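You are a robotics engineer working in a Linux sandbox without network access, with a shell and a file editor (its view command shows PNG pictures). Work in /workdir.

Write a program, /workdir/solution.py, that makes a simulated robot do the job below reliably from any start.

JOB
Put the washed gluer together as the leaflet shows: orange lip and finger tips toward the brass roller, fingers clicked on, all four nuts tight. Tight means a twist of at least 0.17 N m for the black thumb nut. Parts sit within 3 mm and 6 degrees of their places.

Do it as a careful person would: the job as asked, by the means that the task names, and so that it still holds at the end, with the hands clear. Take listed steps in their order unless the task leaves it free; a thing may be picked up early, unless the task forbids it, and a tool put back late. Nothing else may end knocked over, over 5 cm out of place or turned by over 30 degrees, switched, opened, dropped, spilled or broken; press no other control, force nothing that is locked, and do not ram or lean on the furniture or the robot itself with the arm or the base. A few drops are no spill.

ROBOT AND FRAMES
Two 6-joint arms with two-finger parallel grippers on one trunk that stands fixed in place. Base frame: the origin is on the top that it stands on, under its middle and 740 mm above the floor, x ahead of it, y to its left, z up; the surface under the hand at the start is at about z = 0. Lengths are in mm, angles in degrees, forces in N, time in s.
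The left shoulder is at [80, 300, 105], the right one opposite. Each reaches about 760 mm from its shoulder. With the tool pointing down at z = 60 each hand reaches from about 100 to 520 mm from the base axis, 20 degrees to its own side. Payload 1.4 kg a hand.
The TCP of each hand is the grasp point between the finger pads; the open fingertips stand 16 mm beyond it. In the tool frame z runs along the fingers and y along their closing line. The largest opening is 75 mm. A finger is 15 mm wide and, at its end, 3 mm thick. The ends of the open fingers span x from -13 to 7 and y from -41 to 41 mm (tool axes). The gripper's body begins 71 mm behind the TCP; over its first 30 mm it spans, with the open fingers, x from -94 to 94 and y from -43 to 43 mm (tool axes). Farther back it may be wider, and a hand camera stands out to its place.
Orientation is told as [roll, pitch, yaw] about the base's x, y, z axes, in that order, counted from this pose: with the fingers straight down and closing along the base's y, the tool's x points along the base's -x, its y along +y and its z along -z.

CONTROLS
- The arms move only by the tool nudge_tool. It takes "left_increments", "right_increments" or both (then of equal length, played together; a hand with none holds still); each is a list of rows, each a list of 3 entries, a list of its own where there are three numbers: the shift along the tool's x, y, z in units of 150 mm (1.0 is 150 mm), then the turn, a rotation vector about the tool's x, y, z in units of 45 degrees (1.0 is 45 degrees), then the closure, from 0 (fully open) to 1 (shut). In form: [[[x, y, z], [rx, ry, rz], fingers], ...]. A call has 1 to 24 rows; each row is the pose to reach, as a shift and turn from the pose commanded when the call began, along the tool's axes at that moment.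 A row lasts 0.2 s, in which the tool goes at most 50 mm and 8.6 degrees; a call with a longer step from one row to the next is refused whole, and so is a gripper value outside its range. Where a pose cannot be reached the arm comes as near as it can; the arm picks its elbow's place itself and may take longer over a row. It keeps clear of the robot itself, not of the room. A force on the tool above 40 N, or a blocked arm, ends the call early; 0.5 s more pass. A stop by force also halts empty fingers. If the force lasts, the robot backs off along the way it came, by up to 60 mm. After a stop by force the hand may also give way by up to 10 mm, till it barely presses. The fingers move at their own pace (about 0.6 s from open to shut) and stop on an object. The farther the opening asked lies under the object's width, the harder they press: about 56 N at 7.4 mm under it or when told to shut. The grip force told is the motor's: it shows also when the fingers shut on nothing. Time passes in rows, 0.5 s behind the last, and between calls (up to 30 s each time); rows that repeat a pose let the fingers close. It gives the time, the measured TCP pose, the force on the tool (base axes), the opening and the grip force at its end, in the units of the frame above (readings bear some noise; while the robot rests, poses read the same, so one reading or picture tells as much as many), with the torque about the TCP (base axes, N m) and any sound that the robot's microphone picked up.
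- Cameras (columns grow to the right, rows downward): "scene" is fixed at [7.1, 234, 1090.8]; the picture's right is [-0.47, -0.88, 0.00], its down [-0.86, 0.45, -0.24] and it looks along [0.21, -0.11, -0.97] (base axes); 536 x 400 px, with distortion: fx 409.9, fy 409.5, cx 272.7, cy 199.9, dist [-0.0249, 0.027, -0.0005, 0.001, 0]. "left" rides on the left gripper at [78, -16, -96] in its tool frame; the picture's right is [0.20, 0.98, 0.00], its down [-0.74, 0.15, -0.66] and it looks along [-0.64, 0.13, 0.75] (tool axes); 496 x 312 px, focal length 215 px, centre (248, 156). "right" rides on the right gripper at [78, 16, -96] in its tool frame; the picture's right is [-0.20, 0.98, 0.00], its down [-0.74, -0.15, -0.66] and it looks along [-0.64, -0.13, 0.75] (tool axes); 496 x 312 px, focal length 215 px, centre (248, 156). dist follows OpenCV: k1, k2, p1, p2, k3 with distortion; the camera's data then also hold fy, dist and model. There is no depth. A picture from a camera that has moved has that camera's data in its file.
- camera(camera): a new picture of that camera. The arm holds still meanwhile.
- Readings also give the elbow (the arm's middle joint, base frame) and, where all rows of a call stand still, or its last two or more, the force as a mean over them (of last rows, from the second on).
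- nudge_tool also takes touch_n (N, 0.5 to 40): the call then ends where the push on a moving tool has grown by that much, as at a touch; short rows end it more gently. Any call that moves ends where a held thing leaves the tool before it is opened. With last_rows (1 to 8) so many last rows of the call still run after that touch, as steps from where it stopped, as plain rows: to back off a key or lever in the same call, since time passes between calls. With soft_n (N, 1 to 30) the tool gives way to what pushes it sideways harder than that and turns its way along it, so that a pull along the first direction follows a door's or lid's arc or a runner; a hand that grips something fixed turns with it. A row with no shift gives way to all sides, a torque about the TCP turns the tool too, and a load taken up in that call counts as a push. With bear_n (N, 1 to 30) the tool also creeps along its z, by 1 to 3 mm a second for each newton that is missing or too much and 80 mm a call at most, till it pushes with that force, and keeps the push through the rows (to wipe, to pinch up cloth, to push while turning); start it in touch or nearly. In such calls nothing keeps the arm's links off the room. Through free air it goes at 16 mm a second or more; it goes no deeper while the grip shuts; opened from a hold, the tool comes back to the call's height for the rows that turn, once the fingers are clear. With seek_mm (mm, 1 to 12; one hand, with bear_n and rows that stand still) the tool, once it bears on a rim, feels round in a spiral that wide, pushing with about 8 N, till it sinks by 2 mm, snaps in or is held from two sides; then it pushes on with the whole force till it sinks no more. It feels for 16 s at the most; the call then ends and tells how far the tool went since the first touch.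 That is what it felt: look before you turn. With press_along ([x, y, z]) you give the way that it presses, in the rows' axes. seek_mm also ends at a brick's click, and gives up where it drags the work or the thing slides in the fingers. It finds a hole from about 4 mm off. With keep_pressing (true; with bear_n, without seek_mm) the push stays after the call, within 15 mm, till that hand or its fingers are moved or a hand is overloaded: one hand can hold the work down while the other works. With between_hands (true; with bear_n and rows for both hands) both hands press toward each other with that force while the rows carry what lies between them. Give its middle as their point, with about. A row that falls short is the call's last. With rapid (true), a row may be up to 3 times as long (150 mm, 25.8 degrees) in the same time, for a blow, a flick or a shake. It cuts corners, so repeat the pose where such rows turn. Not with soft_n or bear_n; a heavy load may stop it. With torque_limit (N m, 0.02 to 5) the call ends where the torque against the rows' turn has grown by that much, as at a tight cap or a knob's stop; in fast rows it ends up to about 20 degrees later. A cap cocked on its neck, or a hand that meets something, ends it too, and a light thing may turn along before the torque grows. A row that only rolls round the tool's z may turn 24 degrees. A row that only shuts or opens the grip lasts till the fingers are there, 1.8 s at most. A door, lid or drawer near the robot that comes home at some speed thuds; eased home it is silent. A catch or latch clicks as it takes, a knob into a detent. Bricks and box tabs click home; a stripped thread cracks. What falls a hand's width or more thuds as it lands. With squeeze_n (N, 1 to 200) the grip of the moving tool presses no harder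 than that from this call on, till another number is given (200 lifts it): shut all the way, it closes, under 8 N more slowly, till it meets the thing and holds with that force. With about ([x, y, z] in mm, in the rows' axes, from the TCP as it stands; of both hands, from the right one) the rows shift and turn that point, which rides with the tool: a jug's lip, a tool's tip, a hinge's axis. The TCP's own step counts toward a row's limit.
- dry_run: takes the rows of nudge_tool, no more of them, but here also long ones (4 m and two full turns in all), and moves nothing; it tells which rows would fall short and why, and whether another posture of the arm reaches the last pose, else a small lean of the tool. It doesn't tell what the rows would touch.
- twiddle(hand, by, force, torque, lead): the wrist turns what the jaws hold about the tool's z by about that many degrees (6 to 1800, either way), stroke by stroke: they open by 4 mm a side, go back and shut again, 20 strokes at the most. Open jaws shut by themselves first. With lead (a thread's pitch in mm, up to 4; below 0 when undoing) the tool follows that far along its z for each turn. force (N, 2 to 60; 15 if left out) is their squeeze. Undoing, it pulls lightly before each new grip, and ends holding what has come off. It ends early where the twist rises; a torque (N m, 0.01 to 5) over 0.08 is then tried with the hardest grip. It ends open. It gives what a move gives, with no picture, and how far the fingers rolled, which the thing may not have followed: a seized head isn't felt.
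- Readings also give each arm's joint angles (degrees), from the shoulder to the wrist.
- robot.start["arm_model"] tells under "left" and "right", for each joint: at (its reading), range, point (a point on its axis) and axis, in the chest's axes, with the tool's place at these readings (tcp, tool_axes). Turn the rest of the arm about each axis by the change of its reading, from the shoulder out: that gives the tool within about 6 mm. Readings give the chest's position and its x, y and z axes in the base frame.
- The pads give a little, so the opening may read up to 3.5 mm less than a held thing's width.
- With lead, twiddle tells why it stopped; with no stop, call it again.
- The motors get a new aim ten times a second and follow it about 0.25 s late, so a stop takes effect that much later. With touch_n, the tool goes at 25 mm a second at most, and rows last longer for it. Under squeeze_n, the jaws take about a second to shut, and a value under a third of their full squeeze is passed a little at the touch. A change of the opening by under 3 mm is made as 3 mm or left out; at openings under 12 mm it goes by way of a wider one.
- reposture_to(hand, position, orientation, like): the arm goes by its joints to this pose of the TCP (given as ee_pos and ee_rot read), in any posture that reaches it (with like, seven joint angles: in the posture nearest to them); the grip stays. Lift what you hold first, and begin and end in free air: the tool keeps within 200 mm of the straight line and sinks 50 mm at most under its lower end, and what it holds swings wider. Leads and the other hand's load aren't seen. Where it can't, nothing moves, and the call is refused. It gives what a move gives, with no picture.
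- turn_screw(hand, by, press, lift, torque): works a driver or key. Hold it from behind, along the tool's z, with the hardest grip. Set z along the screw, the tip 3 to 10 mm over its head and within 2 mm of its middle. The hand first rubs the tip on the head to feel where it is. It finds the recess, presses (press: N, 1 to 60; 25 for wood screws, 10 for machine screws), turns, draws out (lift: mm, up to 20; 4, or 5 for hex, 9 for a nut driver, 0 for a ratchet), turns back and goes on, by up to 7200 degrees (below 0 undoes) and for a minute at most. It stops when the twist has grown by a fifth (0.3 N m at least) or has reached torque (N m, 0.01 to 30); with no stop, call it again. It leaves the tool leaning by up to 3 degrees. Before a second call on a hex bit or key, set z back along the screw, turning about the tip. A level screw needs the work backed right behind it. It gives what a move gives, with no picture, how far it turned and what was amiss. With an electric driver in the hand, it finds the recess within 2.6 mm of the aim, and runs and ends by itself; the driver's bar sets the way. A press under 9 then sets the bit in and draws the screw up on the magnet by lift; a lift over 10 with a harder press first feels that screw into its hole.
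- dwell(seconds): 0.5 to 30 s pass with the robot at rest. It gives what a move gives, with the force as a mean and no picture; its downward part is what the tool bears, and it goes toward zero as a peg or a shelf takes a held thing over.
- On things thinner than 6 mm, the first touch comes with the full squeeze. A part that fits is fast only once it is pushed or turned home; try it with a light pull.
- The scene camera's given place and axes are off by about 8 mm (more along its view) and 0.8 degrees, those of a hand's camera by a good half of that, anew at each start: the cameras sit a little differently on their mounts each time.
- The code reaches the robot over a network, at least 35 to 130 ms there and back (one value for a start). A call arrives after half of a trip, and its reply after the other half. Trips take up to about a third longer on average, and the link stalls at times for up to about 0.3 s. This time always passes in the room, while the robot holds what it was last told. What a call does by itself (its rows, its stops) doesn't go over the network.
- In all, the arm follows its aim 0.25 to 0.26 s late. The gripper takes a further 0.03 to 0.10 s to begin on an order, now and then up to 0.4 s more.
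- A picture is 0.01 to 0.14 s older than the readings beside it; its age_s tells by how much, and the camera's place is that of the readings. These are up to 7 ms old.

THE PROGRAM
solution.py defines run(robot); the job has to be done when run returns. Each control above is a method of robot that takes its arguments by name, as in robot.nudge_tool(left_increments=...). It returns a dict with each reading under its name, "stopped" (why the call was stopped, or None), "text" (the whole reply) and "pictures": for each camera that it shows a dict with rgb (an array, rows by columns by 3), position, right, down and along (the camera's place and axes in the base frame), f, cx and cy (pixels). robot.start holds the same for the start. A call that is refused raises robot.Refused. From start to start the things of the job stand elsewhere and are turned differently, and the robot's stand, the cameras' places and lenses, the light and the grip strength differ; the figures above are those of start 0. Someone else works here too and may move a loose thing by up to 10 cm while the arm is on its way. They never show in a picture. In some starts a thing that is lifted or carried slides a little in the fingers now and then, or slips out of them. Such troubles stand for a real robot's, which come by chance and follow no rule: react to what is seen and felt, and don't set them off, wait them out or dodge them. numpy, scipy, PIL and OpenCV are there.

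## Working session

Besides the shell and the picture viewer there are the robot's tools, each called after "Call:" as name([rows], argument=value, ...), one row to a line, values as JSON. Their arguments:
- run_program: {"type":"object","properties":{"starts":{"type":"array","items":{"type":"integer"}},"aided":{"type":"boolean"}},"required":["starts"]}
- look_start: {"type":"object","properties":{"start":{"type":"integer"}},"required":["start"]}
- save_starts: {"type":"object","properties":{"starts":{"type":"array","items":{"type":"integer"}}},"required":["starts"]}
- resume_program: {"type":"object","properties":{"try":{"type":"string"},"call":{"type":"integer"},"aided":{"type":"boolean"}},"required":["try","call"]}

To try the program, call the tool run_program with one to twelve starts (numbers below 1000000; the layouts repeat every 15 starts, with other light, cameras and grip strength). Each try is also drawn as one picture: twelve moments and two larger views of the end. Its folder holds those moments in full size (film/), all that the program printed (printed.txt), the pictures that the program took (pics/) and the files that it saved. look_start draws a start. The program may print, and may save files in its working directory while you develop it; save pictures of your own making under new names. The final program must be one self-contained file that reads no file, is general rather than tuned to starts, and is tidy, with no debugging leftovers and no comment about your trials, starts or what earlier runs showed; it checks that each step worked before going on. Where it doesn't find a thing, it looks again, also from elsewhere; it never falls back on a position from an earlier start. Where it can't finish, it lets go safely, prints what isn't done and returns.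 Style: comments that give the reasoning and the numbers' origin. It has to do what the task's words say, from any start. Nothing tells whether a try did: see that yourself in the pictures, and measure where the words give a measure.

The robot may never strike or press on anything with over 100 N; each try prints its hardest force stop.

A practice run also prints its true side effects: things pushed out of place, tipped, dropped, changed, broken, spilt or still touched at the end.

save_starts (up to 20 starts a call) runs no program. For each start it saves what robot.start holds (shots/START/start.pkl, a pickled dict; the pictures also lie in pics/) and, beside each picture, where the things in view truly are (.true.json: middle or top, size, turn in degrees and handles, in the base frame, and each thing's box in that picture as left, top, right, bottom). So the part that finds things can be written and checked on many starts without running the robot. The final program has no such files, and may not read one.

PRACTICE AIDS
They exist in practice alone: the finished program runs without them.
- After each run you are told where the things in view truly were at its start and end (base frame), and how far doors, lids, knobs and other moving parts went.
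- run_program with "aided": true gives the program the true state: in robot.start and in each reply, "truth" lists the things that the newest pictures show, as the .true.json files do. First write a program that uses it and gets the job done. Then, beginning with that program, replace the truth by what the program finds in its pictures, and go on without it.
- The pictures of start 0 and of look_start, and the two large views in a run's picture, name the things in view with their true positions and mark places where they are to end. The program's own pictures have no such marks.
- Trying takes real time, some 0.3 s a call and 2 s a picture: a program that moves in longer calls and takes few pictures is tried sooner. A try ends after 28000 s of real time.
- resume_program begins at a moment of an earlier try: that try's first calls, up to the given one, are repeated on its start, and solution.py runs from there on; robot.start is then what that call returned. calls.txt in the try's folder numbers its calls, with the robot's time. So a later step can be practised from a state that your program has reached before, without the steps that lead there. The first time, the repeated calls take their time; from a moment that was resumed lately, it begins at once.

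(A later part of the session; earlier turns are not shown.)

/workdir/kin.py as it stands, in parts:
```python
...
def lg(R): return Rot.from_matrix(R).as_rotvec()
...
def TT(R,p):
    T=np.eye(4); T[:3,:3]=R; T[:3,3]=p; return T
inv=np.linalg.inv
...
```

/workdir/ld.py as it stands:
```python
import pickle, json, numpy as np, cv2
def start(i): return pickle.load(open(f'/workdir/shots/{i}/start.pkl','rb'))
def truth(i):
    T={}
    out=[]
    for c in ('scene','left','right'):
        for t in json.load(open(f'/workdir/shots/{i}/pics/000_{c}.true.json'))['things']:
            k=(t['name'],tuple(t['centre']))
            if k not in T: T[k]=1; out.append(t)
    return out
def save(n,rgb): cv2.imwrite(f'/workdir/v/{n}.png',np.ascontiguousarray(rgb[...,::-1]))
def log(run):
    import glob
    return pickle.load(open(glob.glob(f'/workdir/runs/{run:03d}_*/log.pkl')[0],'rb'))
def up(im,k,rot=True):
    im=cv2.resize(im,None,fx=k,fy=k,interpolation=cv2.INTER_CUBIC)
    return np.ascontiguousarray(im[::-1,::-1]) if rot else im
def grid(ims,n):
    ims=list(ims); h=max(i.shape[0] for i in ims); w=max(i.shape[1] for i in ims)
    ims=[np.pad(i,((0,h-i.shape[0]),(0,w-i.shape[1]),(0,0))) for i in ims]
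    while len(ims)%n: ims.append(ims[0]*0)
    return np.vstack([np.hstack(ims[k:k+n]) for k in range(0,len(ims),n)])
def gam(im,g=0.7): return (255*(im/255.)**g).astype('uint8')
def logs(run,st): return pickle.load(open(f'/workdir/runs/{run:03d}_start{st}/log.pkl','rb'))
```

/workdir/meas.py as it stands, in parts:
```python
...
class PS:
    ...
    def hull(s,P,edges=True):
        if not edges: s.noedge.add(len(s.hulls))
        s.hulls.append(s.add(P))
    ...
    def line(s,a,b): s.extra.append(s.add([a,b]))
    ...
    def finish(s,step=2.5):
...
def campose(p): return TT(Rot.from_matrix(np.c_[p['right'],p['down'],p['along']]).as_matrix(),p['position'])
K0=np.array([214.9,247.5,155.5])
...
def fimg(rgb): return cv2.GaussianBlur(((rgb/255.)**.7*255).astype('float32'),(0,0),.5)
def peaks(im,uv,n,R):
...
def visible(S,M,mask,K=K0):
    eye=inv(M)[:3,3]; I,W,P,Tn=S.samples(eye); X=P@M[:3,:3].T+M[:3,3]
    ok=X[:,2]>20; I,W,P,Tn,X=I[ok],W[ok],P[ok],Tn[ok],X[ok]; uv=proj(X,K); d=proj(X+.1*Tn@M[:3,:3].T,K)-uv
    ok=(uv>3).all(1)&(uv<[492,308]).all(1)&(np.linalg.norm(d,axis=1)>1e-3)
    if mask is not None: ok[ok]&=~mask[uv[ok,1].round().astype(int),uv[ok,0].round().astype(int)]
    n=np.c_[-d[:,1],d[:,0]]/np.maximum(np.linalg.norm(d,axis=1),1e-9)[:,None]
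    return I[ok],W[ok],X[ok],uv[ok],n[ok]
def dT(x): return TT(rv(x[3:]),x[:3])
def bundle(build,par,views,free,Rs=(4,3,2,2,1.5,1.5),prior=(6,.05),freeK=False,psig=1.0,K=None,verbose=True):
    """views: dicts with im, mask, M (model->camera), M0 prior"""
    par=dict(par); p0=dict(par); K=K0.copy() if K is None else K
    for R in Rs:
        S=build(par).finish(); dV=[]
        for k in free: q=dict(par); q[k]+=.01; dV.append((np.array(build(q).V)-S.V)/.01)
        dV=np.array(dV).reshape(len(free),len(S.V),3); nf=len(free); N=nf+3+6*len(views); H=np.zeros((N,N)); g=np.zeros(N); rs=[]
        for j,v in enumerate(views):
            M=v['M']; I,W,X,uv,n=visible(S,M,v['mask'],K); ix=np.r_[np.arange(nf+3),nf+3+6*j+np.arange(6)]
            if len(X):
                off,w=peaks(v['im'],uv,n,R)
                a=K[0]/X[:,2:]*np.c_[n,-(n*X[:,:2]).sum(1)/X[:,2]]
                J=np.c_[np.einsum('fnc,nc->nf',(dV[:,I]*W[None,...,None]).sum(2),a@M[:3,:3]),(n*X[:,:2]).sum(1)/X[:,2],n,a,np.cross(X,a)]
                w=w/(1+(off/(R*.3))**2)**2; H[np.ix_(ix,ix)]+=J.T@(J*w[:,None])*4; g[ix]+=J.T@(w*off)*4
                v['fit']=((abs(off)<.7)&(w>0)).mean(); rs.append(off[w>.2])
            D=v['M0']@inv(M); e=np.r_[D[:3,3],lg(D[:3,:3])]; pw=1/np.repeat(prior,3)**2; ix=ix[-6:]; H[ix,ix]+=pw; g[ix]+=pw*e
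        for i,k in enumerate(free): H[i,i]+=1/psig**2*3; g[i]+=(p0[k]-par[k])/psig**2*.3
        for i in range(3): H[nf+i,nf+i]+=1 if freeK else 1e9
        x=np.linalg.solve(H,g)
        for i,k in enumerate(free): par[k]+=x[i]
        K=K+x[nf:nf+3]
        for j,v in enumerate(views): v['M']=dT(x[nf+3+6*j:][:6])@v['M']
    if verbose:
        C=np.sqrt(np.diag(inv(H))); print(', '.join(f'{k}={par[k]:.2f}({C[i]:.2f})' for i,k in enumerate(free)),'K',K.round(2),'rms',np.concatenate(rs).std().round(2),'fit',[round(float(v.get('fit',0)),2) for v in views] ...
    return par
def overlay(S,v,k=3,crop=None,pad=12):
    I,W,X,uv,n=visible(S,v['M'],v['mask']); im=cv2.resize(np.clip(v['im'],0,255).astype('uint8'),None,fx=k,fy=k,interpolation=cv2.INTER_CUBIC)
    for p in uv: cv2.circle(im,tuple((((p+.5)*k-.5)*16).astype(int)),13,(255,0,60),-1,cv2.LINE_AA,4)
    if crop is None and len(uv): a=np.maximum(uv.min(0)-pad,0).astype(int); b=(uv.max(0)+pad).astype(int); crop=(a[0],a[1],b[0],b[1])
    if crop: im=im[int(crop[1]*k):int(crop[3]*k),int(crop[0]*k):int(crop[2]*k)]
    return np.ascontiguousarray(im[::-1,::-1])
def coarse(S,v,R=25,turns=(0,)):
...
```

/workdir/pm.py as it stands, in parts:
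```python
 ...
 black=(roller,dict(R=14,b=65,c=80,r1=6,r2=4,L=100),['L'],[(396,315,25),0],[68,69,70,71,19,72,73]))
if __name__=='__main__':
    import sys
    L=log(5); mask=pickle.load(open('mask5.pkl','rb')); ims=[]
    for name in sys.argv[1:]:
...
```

Call:
run_program(starts=[4,0,1,7])

```text
start 4: the program ran to its end; ended at 301 s after 250 calls; force stops 0; side effects: none; picture: runs/006_start4/film.png
truly, at the start (base frame, mm): nylon bearing middle [379.0, -282.0, 16.0], turned -79.0 degrees; red cheek cap middle [294.0, 482.0, 5.0], turned -75.0 degrees; bronze bearing middle [211.0, 504.0, 15.0], turned -67.0 degrees; nylon bearing middle [485.0, -356.0, 16.0], turned -68.0 degrees; red cheek cap middle [283.0, -390.0, 5.0], turned -108.0 degrees; steel glue pan middle [213.0, 280.0, 12.0], turned -98.0 degrees; brass glue roller middle [324.0, 315.0, 25.0], turned -90.0 degrees; black rubber roller middle [396.0, 315.0, 25.0], turned -90.0 degrees; orange wiper bar middle [291.0, -208.0, 8.0], turned -91.0 degrees; peg bar middle [453.0, -208.0, 11.0], turned -92.0 degrees; steel feed plate middle [106.0, -103.0, 7.0], turned -85.0 degrees; black thumb nut middle [166.0, 96.0, 7.0], turned -105.0 degrees; black thumb nut middle [224.0, 163.0, 7.0], turned -93.0 degrees; black thumb nut middle [186.0, 45.0, 7.0], turned -118.0 degrees; black thumb nut middle [214.0, -57.0, 7.0], turned -74.0 degrees; brass stripper finger middle [476.0, 19.0, 7.0], turned 17.0 degrees
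truly, at the end (base frame, mm): nylon bearing middle [379.0, -282.0, 16.0], turned -79.0 degrees; red cheek cap middle [294.0, 482.0, 5.0], turned -75.0 degrees; bronze bearing middle [211.0, 504.0, 15.0], turned -67.0 degrees; nylon bearing middle [485.0, -356.0, 16.0], turned -68.0 degrees; red cheek cap middle [283.0, -390.0, 5.0], turned -108.0 degrees; steel glue pan middle [213.0, 280.0, 12.0], turned -98.0 degrees; brass glue roller middle [324.0, 315.0, 25.0], turned -90.0 degrees; black rubber roller middle [396.0, 315.0, 25.0], turned -90.0 degrees; orange wiper bar middle [291.0, -208.0, 8.0], turned -91.0 degrees; peg bar middle [453.0, -208.0, 11.0], turned -92.0 degrees; steel feed plate middle [106.0, -103.0, 7.0], turned -85.0 degrees; black thumb nut middle [166.0, 96.0, 7.0], turned -105.0 degrees; black thumb nut middle [224.0, 163.0, 7.0], turned -93.0 degrees; black thumb nut middle [186.0, 45.0, 7.0], turned -118.0 degrees; black thumb nut middle [214.0, -57.0, 7.0], turned -74.0 degrees; brass stripper finger middle [476.0, 19.0, 7.0], turned 17.0 degrees
0 75.0
0.2 60.1
0.4 45.1
0.6 29.9
0.8 15.0
1 0.0
0 74.4
0 75.0
0.2 60.1
0.4 45.1
0.6 29.9
0.8 15.0
1 0.0
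0 74.8
margin -147.28609025937482 [220.  80. 130.] [ 0.  0. 50.]

start 0: the program ran to its end; ended at 290 s after 250 calls; force stops 0; side effects: none; picture: runs/006_start0/film.png
truly, at the start (base frame, mm): bronze bearing middle [223.0, 408.0, 15.0], turned -103.0 degrees; nylon bearing middle [336.0, -325.0, 16.0], turned -104.0 degrees; red cheek cap middle [367.0, 482.0, 5.0], turned -88.0 degrees; bronze bearing middle [199.0, 487.0, 15.0], turned -83.0 degrees; nylon bearing middle [526.0, -299.0, 16.0], turned -58.0 degrees; red cheek cap middle [270.0, -393.0, 5.0], turned -69.0 degrees; steel glue pan middle [192.0, 301.0, 12.0], turned -95.0 degrees; brass glue roller middle [324.0, 315.0, 25.0], turned -90.0 degrees; black rubber roller middle [396.0, 315.0, 25.0], turned -90.0 degrees; orange wiper bar middle [311.0, -193.0, 8.0], turned -90.0 degrees; peg bar middle [363.0, -190.0, 11.0], turned -90.0 degrees; steel feed plate middle [227.0, -197.0, 17.0], turned -98.0 degrees; black thumb nut middle [143.0, 44.0, 7.0], turned -118.0 degrees; black thumb nut middle [211.0, 172.0, 7.0], turned -89.0 degrees; black thumb nut middle [189.0, 125.0, 7.0], turned -77.0 degrees; black thumb nut middle [180.0, -55.0, 7.0], turned -85.0 degrees
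truly, at the end (base frame, mm): bronze bearing middle [223.0, 408.0, 15.0], turned -103.0 degrees; nylon bearing middle [336.0, -325.0, 16.0], turned -104.0 degrees; red cheek cap middle [367.0, 482.0, 5.0], turned -88.0 degrees; bronze bearing middle [199.0, 487.0, 15.0], turned -83.0 degrees; nylon bearing middle [526.0, -299.0, 16.0], turned -58.0 degrees; red cheek cap middle [270.0, -393.0, 5.0], turned -69.0 degrees; steel glue pan middle [192.0, 301.0, 12.0], turned -95.0 degrees; brass glue roller middle [324.0, 315.0, 25.0], turned -90.0 degrees; black rubber roller middle [396.0, 315.0, 25.0], turned -90.0 degrees; orange wiper bar middle [311.0, -193.0, 8.0], turned -90.0 degrees; peg bar middle [363.0, -190.0, 11.0], turned -90.0 degrees; steel feed plate middle [227.0, -197.0, 17.0], turned -98.0 degrees; black thumb nut middle [143.0, 44.0, 7.0], turned -118.0 degrees; black thumb nut middle [211.0, 172.0, 7.0], turned -89.0 degrees; black thumb nut middle [189.0, 125.0, 7.0], turned -77.0 degrees; black thumb nut middle [180.0, -55.0, 7.0], turned -85.0 degrees
0 74.9
0.2 60.1
0.4 44.9
0.6 30.0
0.8 14.8
1 0.0
0 74.9
0 74.9
0.2 60.1
0.4 44.9
0.6 30.0
0.8 14.8
1 0.0
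0 74.9
margin -147.278928890182 [220.  80. 130.] [ 0.  0. 50.]

start 1: the program ran to its end; ended at 291 s after 250 calls; force stops 0; side effects: none; picture: runs/006_start1/film.png
truly, at the start (base frame, mm): bronze bearing middle [200.0, 411.0, 15.0], turned -117.0 degrees; nylon bearing middle [318.0, -342.0, 16.0], turned -95.0 degrees; red cheek cap middle [347.0, 453.0, 5.0], turned -110.0 degrees; bronze bearing middle [139.0, 417.0, 15.0], turned -73.0 degrees; nylon bearing middle [523.0, -315.0, 16.0], turned -73.0 degrees; red cheek cap middle [232.0, -384.0, 5.0], turned -106.0 degrees; steel glue pan middle [188.0, 280.0, 12.0], turned -78.0 degrees; brass glue roller middle [324.0, 315.0, 25.0], turned -90.0 degrees; black rubber roller middle [396.0, 315.0, 25.0], turned -90.0 degrees; orange wiper bar middle [310.0, -196.0, 8.0], turned -93.0 degrees; peg bar middle [368.0, -177.0, 11.0], turned -89.0 degrees; steel feed plate middle [222.0, -171.0, 17.0], turned -88.0 degrees; black thumb nut middle [164.0, 76.0, 7.0], turned -91.0 degrees; black thumb nut middle [208.0, 72.0, 7.0], turned -100.0 degrees; black thumb nut middle [172.0, 15.0, 7.0], turned -82.0 degrees; brass stripper finger middle [426.0, -97.0, 7.0], turned -14.0 degrees
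truly, at the end (base frame, mm): bronze bearing middle [200.0, 411.0, 15.0], turned -117.0 degrees; nylon bearing middle [318.0, -342.0, 16.0], turned -95.0 degrees; red cheek cap middle [347.0, 453.0, 5.0], turned -110.0 degrees; bronze bearing middle [139.0, 417.0, 15.0], turned -73.0 degrees; nylon bearing middle [523.0, -315.0, 16.0], turned -73.0 degrees; red cheek cap middle [232.0, -384.0, 5.0], turned -106.0 degrees; steel glue pan middle [188.0, 280.0, 12.0], turned -78.0 degrees; brass glue roller middle [324.0, 315.0, 25.0], turned -90.0 degrees; black rubber roller middle [396.0, 315.0, 25.0], turned -90.0 degrees; orange wiper bar middle [310.0, -196.0, 8.0], turned -93.0 degrees; peg bar middle [368.0, -177.0, 11.0], turned -89.0 degrees; steel feed plate middle [222.0, -171.0, 17.0], turned -88.0 degrees; black thumb nut middle [164.0, 76.0, 7.0], turned -91.0 degrees; black thumb nut middle [208.0, 72.0, 7.0], turned -100.0 degrees; brass stripper finger middle [426.0, -97.0, 7.0], turned -14.0 degrees; brass stripper finger middle [437.0, -195.0, 7.0], turned 6.0 degrees
0 74.9
0.2 60.1
0.4 45.0
0.6 29.9
0.8 15.1
1 0.0
0 74.9
0 74.9
0.2 60.1
0.4 45.0
0.6 29.9
0.8 15.1
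1 0.0
0 74.6
margin -147.32826203097864 [220.  80. 130.] [ 0.  0. 50.]

start 7: the program ran to its end; ended at 291 s after 250 calls; force stops 0; side effects: none; picture: runs/006_start7/film.png
truly, at the start (base frame, mm): bronze bearing middle [248.0, 417.0, 15.0], turned -82.0 degrees; nylon bearing middle [237.0, -306.0, 16.0], turned -100.0 degrees; red cheek cap middle [394.0, 479.0, 5.0], turned -65.0 degrees; bronze bearing middle [276.0, 508.0, 15.0], turned -115.0 degrees; nylon bearing middle [429.0, -314.0, 16.0], turned -125.0 degrees; red cheek cap middle [370.0, -378.0, 5.0], turned -79.0 degrees; steel glue pan middle [202.0, 272.0, 12.0], turned -81.0 degrees; brass glue roller middle [324.0, 315.0, 25.0], turned -90.0 degrees; black rubber roller middle [396.0, 315.0, 25.0], turned -90.0 degrees; orange wiper bar middle [276.0, -173.0, 8.0], turned -91.0 degrees; peg bar middle [338.0, -185.0, 11.0], turned -99.0 degrees; steel feed plate middle [155.0, -182.0, 7.0], turned -79.0 degrees; black thumb nut middle [216.0, 164.0, 7.0], turned -84.0 degrees; black thumb nut middle [177.0, 90.0, 7.0], turned -103.0 degrees; black thumb nut middle [221.0, 79.0, 7.0], turned -87.0 degrees; black thumb nut middle [159.0, -22.0, 7.0], turned -78.0 degrees
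truly, at the end (base frame, mm): nylon bearing middle [237.0, -306.0, 16.0], turned -100.0 degrees; red cheek cap middle [394.0, 479.0, 5.0], turned -65.0 degrees; bronze bearing middle [276.0, 508.0, 15.0], turned -115.0 degrees; nylon bearing middle [429.0, -314.0, 16.0], turned -125.0 degrees; red cheek cap middle [370.0, -378.0, 5.0], turned -79.0 degrees; steel glue pan middle [202.0, 272.0, 12.0], turned -81.0 degrees; brass glue roller middle [324.0, 315.0, 25.0], turned -90.0 degrees; black rubber roller middle [396.0, 315.0, 25.0], turned -90.0 degrees; orange wiper bar middle [276.0, -173.0, 8.0], turned -91.0 degrees; peg bar middle [338.0, -185.0, 11.0], turned -99.0 degrees; steel feed plate middle [155.0, -182.0, 7.0], turned -79.0 degrees; black thumb nut middle [216.0, 164.0, 7.0], turned -84.0 degrees; black thumb nut middle [177.0, 90.0, 7.0], turned -103.0 degrees; black thumb nut middle [221.0, 79.0, 7.0], turned -87.0 degrees; black thumb nut middle [159.0, -22.0, 7.0], turned -78.0 degrees; brass stripper finger middle [415.0, -112.0, 7.0], turned 9.0 degrees
0 74.9
0.2 60.0
0.4 45.1
0.6 30.0
0.8 14.9
1 0.0
0 74.4
0 74.9
0.2 60.0
0.4 45.1
0.6 30.0
0.8 14.9
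1 0.0
0 74.9
margin -147.2758218785308 [220.  80. 130.] [ 0.  0. 50.]
```

```bash
cd /workdir; cat >> ld.py <<'E'
def logs(run,st): return pickle.load(open(f'/workdir/runs/{run:03d}_start{st}/log.pkl','rb'))
E
python3 -c "
from ld import *
L=logs(6,4); o=[l for l in L if l['tag']=='other']
save('a',grid([up(gam(l['pic']['rgb'][20:290,110:390],.5),1.9) for l in o]+[up(gam(L[5]['pic']['rgb'][60:312,110:390],.5),1.9)],3))"
```

```text
(no output)
```

View /workdir/v/a.png

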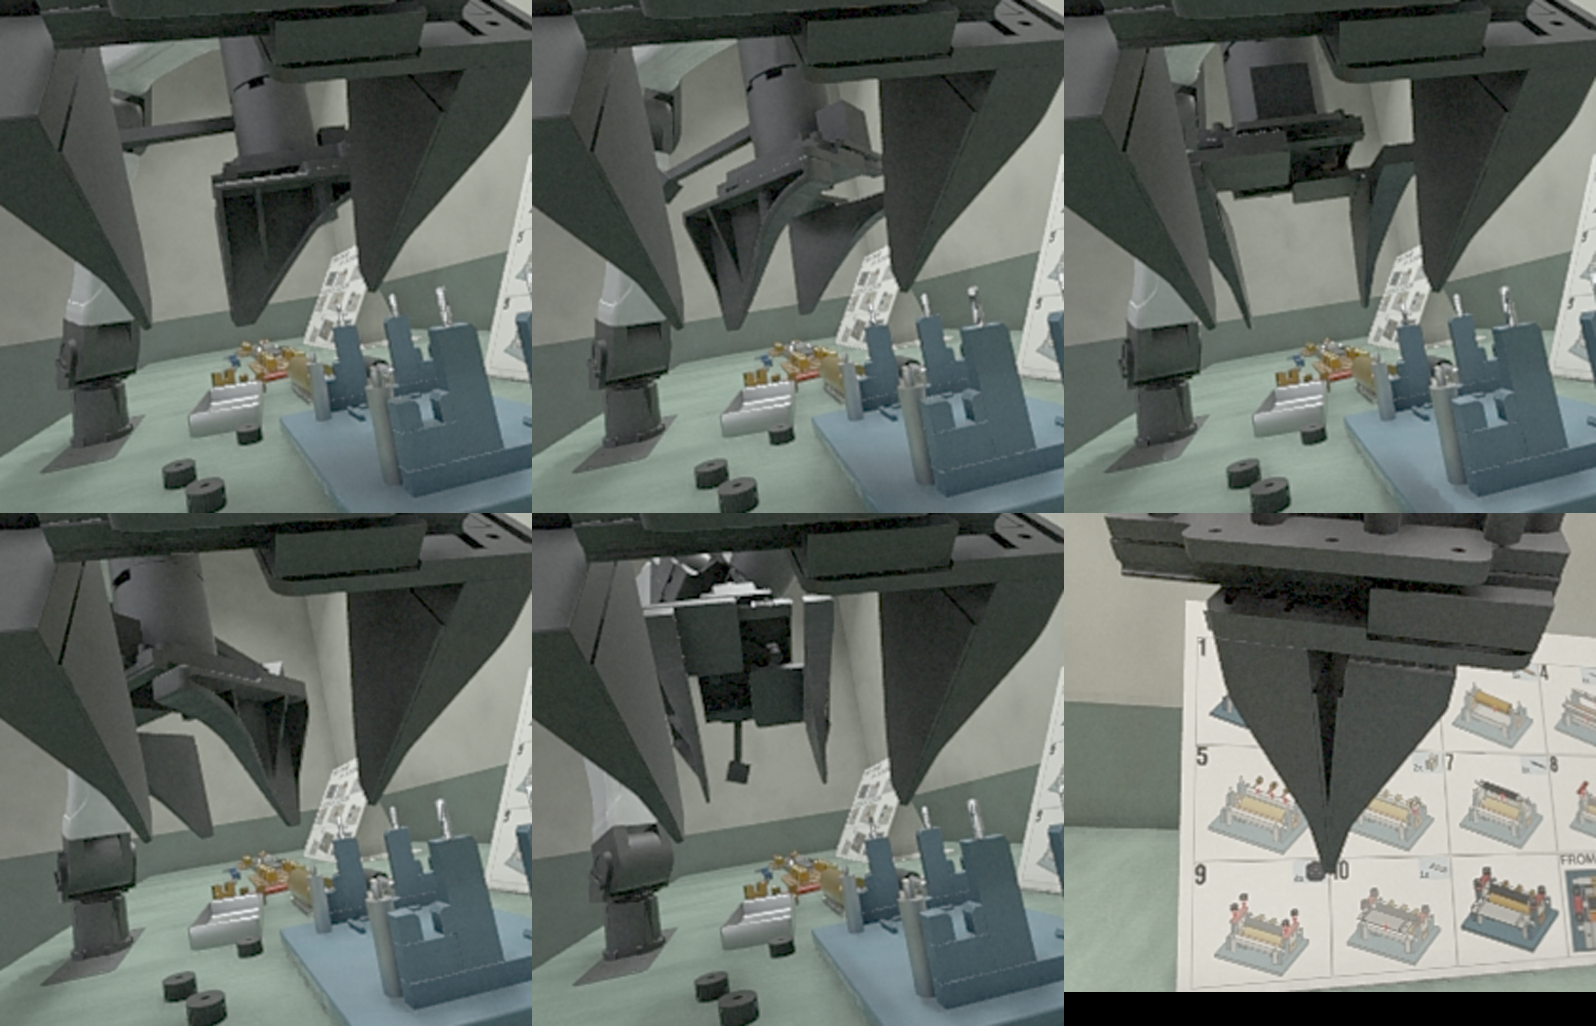

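```bash
cd /workdir
cat > gm.py <<'E'
from meas import *
ZS=[16,6,-8,-25,-45]
GP={}
for k,(xa,xb,yi,yo) in enumerate([(-5,4,0,3),(-11,6,0.2,5),(-20,7,.7,9),(-33,8,1.3,15),(-48,10,2,22)]): GP.update({f'xa{k}':xa,f'xb{k}':xb,f'yi{k}':yi,f'yo{k}':yo})
GP['z0']=16
def fing(p):
    S=PS(); Z=[p['z0']]+ZS[1:]
    c=[[(p[a+str(k)],p[b+str(k)],Z[k]) for a,b in (('xa','yi'),('xb','yi'),('xb','yo'),('xa','yo'))] for k in range(5)]
    for k in range(4):
        S.hull(c[k]+c[k+1],False)
        for j in range(4): S.line(c[k][j],c[k+1][j])
    for j in range(4): S.line(c[0][j],c[0][(j+1)%4])
    return S
def mount(s): 
    R=Rot.from_matrix(np.array([[.2025*s,-.739,-.643],[.979,.1527*s,.1327*s],[0,-.656,.7545]])).as_matrix()
    return TT(R,[78,-16*s,-96])
def pre(o,s): T=np.diag([1.,s,1,1]); T[1,3]=s*o/2; return T
if __name__=='__main__':
    G=[]
    for st in (4,0,1,7):
        L=logs(6,st)
        for side,s in (('left',1),('right',-1)):
            g=dict(M0=inv(mount(s)),views=[(fimg(l['pic']['rgb']),l['opening']) for l in L if l['tag']=='open' and l['side']==side][:6],name=(st,side)); g['M']=g['M0'].copy(); G.append(g)
        if st==4:
            for l in [l for l in L if l['tag']=='other'][:4]:
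                M=inv(campose(l['pic']))@l['other']; m=pickle.load(open('mask5.pkl','rb'))['right']
                G.append(dict(M0=M,M=M.copy(),views=[(fimg(l['pic']['rgb']),75)],name='other',mask=m))
    def two(p,o):
        S=fing(p); V=np.array(S.V); n=len(V); S.V=list(V+[0,o/2,0])+list((V+[0,o/2,0])*[1,-1,1])
        S.hulls+=[[i+n for i in h] for h in S.hulls]; S.noedge=set(range(8)); S.extra+=[[i+n for i in h] for h in S.extra]; return S
    for g in G:
        v=dict(im=g['views'][0][0],mask=g.get('mask',np.zeros((312,496),bool)),M=g['M'])
        coarse(two(GP,75).finish(1.5),v,25); g['M']=v['M']
        if g['name']=='other': g['M0']=g['M'].copy()
    p=dict(GP); free=[k for k in p if k not in ('yi0','z0')]
    for it,R in enumerate((8,8,6,6,5,4,4,3,3,2,2,2,1.5,1.5)):
        nf=len(free); N=nf+6*len(G); H=np.zeros((N,N)); b=np.zeros(N); rs=[]
        dV=[]; V0=np.array(two(p,0).V)
        for k in free: q=dict(p); q[k]+=.01; dV.append((np.array(two(q,0).V)-V0)/.01)
        dV=np.array(dV); cache={}
        for j,g in enumerate(G):
            M=g['M']; ix=np.r_[np.arange(nf),nf+6*j+np.arange(6)]; ft=[]
            for im,o in g['views']:
                S=two(p,o).finish(1.5); I,W,X,uv,n=visible(S,M,g.get('mask')); off,w=peaks(im,uv,n,R); w=w*(w>.9)
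                a=K0[0]/X[:,2:]*np.c_[n,-(n*X[:,:2]).sum(1)/X[:,2]]
                J=np.c_[np.einsum('fnc,nc->nf',(dV[:,I]*W[None,...,None]).sum(2),a@M[:3,:3]),a,np.cross(X,a)]
                w=w/(1+(off/(R*.3))**2)**2; H[np.ix_(ix,ix)]+=J.T@(J*w[:,None]); b[ix]+=J.T@(w*off); rs.append(off[w>.2]); ft.append((w>.3).mean())
            D=g['M0']@inv(M); e=np.r_[D[:3,3],lg(D[:3,:3])]; pw=1/np.repeat((8,.06) if g['name']=='other' else (2.5,.006),3)**2; H[ix[-6:],ix[-6:]]+=pw; b[ix[-6:]]+=pw*e; g['fit']=np.mean(ft)
        for i,k in enumerate(free): H[i,i]+=1e5 if it<2 else 1; b[i]+=(GP[k]-p[k])*.05
        x=np.linalg.solve(H,b)
        for i,k in enumerate(free): p[k]+=x[i]
        for j,g in enumerate(G): g['M']=dT(x[nf+6*j:][:6])@g['M']
    print(np.concatenate(rs).std()); print(np.array([[p[a+str(k)] for a in ('xa','xb','yi','yo')] for k in range(5)]).round(2))
    for g in G:
        D=inv(g['M']); D0=inv(g['M0']); print(g['name'],(D[:3,3]-D0[:3,3]).round(1),np.degrees(lg(D[:3,:3]@D0[:3,:3].T)).round(2),round(g['fit'],2))
    pickle.dump((p,{g['name']:inv(g['M']) for g in G}),open('gm.pkl','wb'))
    ims=[]
    for j,k in ((0,0),(1,3),(1,5),(2,0),(3,0),(4,0)):
        g=G[j]; im=overlay(two(p,g['views'][k][1]).finish(2),dict(im=g['views'][k][0],M=g['M'],mask=None),5); f=min(520/im.shape[1],330/im.shape[0]); ims.append(cv2.resize(im,None,fx=f,fy=f,interpolation=cv2.INTER_AREA))
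    save('a',grid(ims,3))
E
python3 gm.py
```

```text
0.18421167216934373
[[ -3.77   7.31   0.     2.52]
 [-13.65   7.11   0.1    4.6 ]
 [-26.66   6.94   0.85   6.92]
 [-41.95   7.02   1.92  13.62]
 [-59.95   6.93   3.13  22.22]]
(4, 'left') [-0.9 -0.4 -4.5] [ 0.38  0.42 -0.63] 0.73
(4, 'right') [ 4.8 -1.8 -4.2] [ 0.49 -0.05 -0.41] 0.73
other [-8.8  5.4 -5.4] [ 1.   -1.29 -1.39] 0.69
other [  2.2   2.3 -11. ] [ 1.04 -2.45  0.41] 0.49
other [-11.    2.6 -10.1] [-1.33 -1.99 -0.43] 0.81
other [  0.6  -0.6 -10.7] [-2.84 -1.12 -0.26] 0.61
(0, 'left') [ 1.2 -3.2  1.4] [ 0.28 -0.03  0.1 ] 0.68
(0, 'right') [-1.  -2.3  5.9] [0.11 0.24 0.13] 0.59
(1, 'left') [-2.6 -2.2  0.3] [ 0.29 -0.1   0.3 ] 0.7
(1, 'right') [3.8 1.4 0.8] [ 0.18 -0.16  0.15] 0.76
(7, 'left') [ 4.5  0.2 -6.7] [-0.19  0.1   0.04] 0.73
(7, 'right') [ 6.6 -2.8 -9.2] [-0.22 -0.37  0.13] 0.67
```

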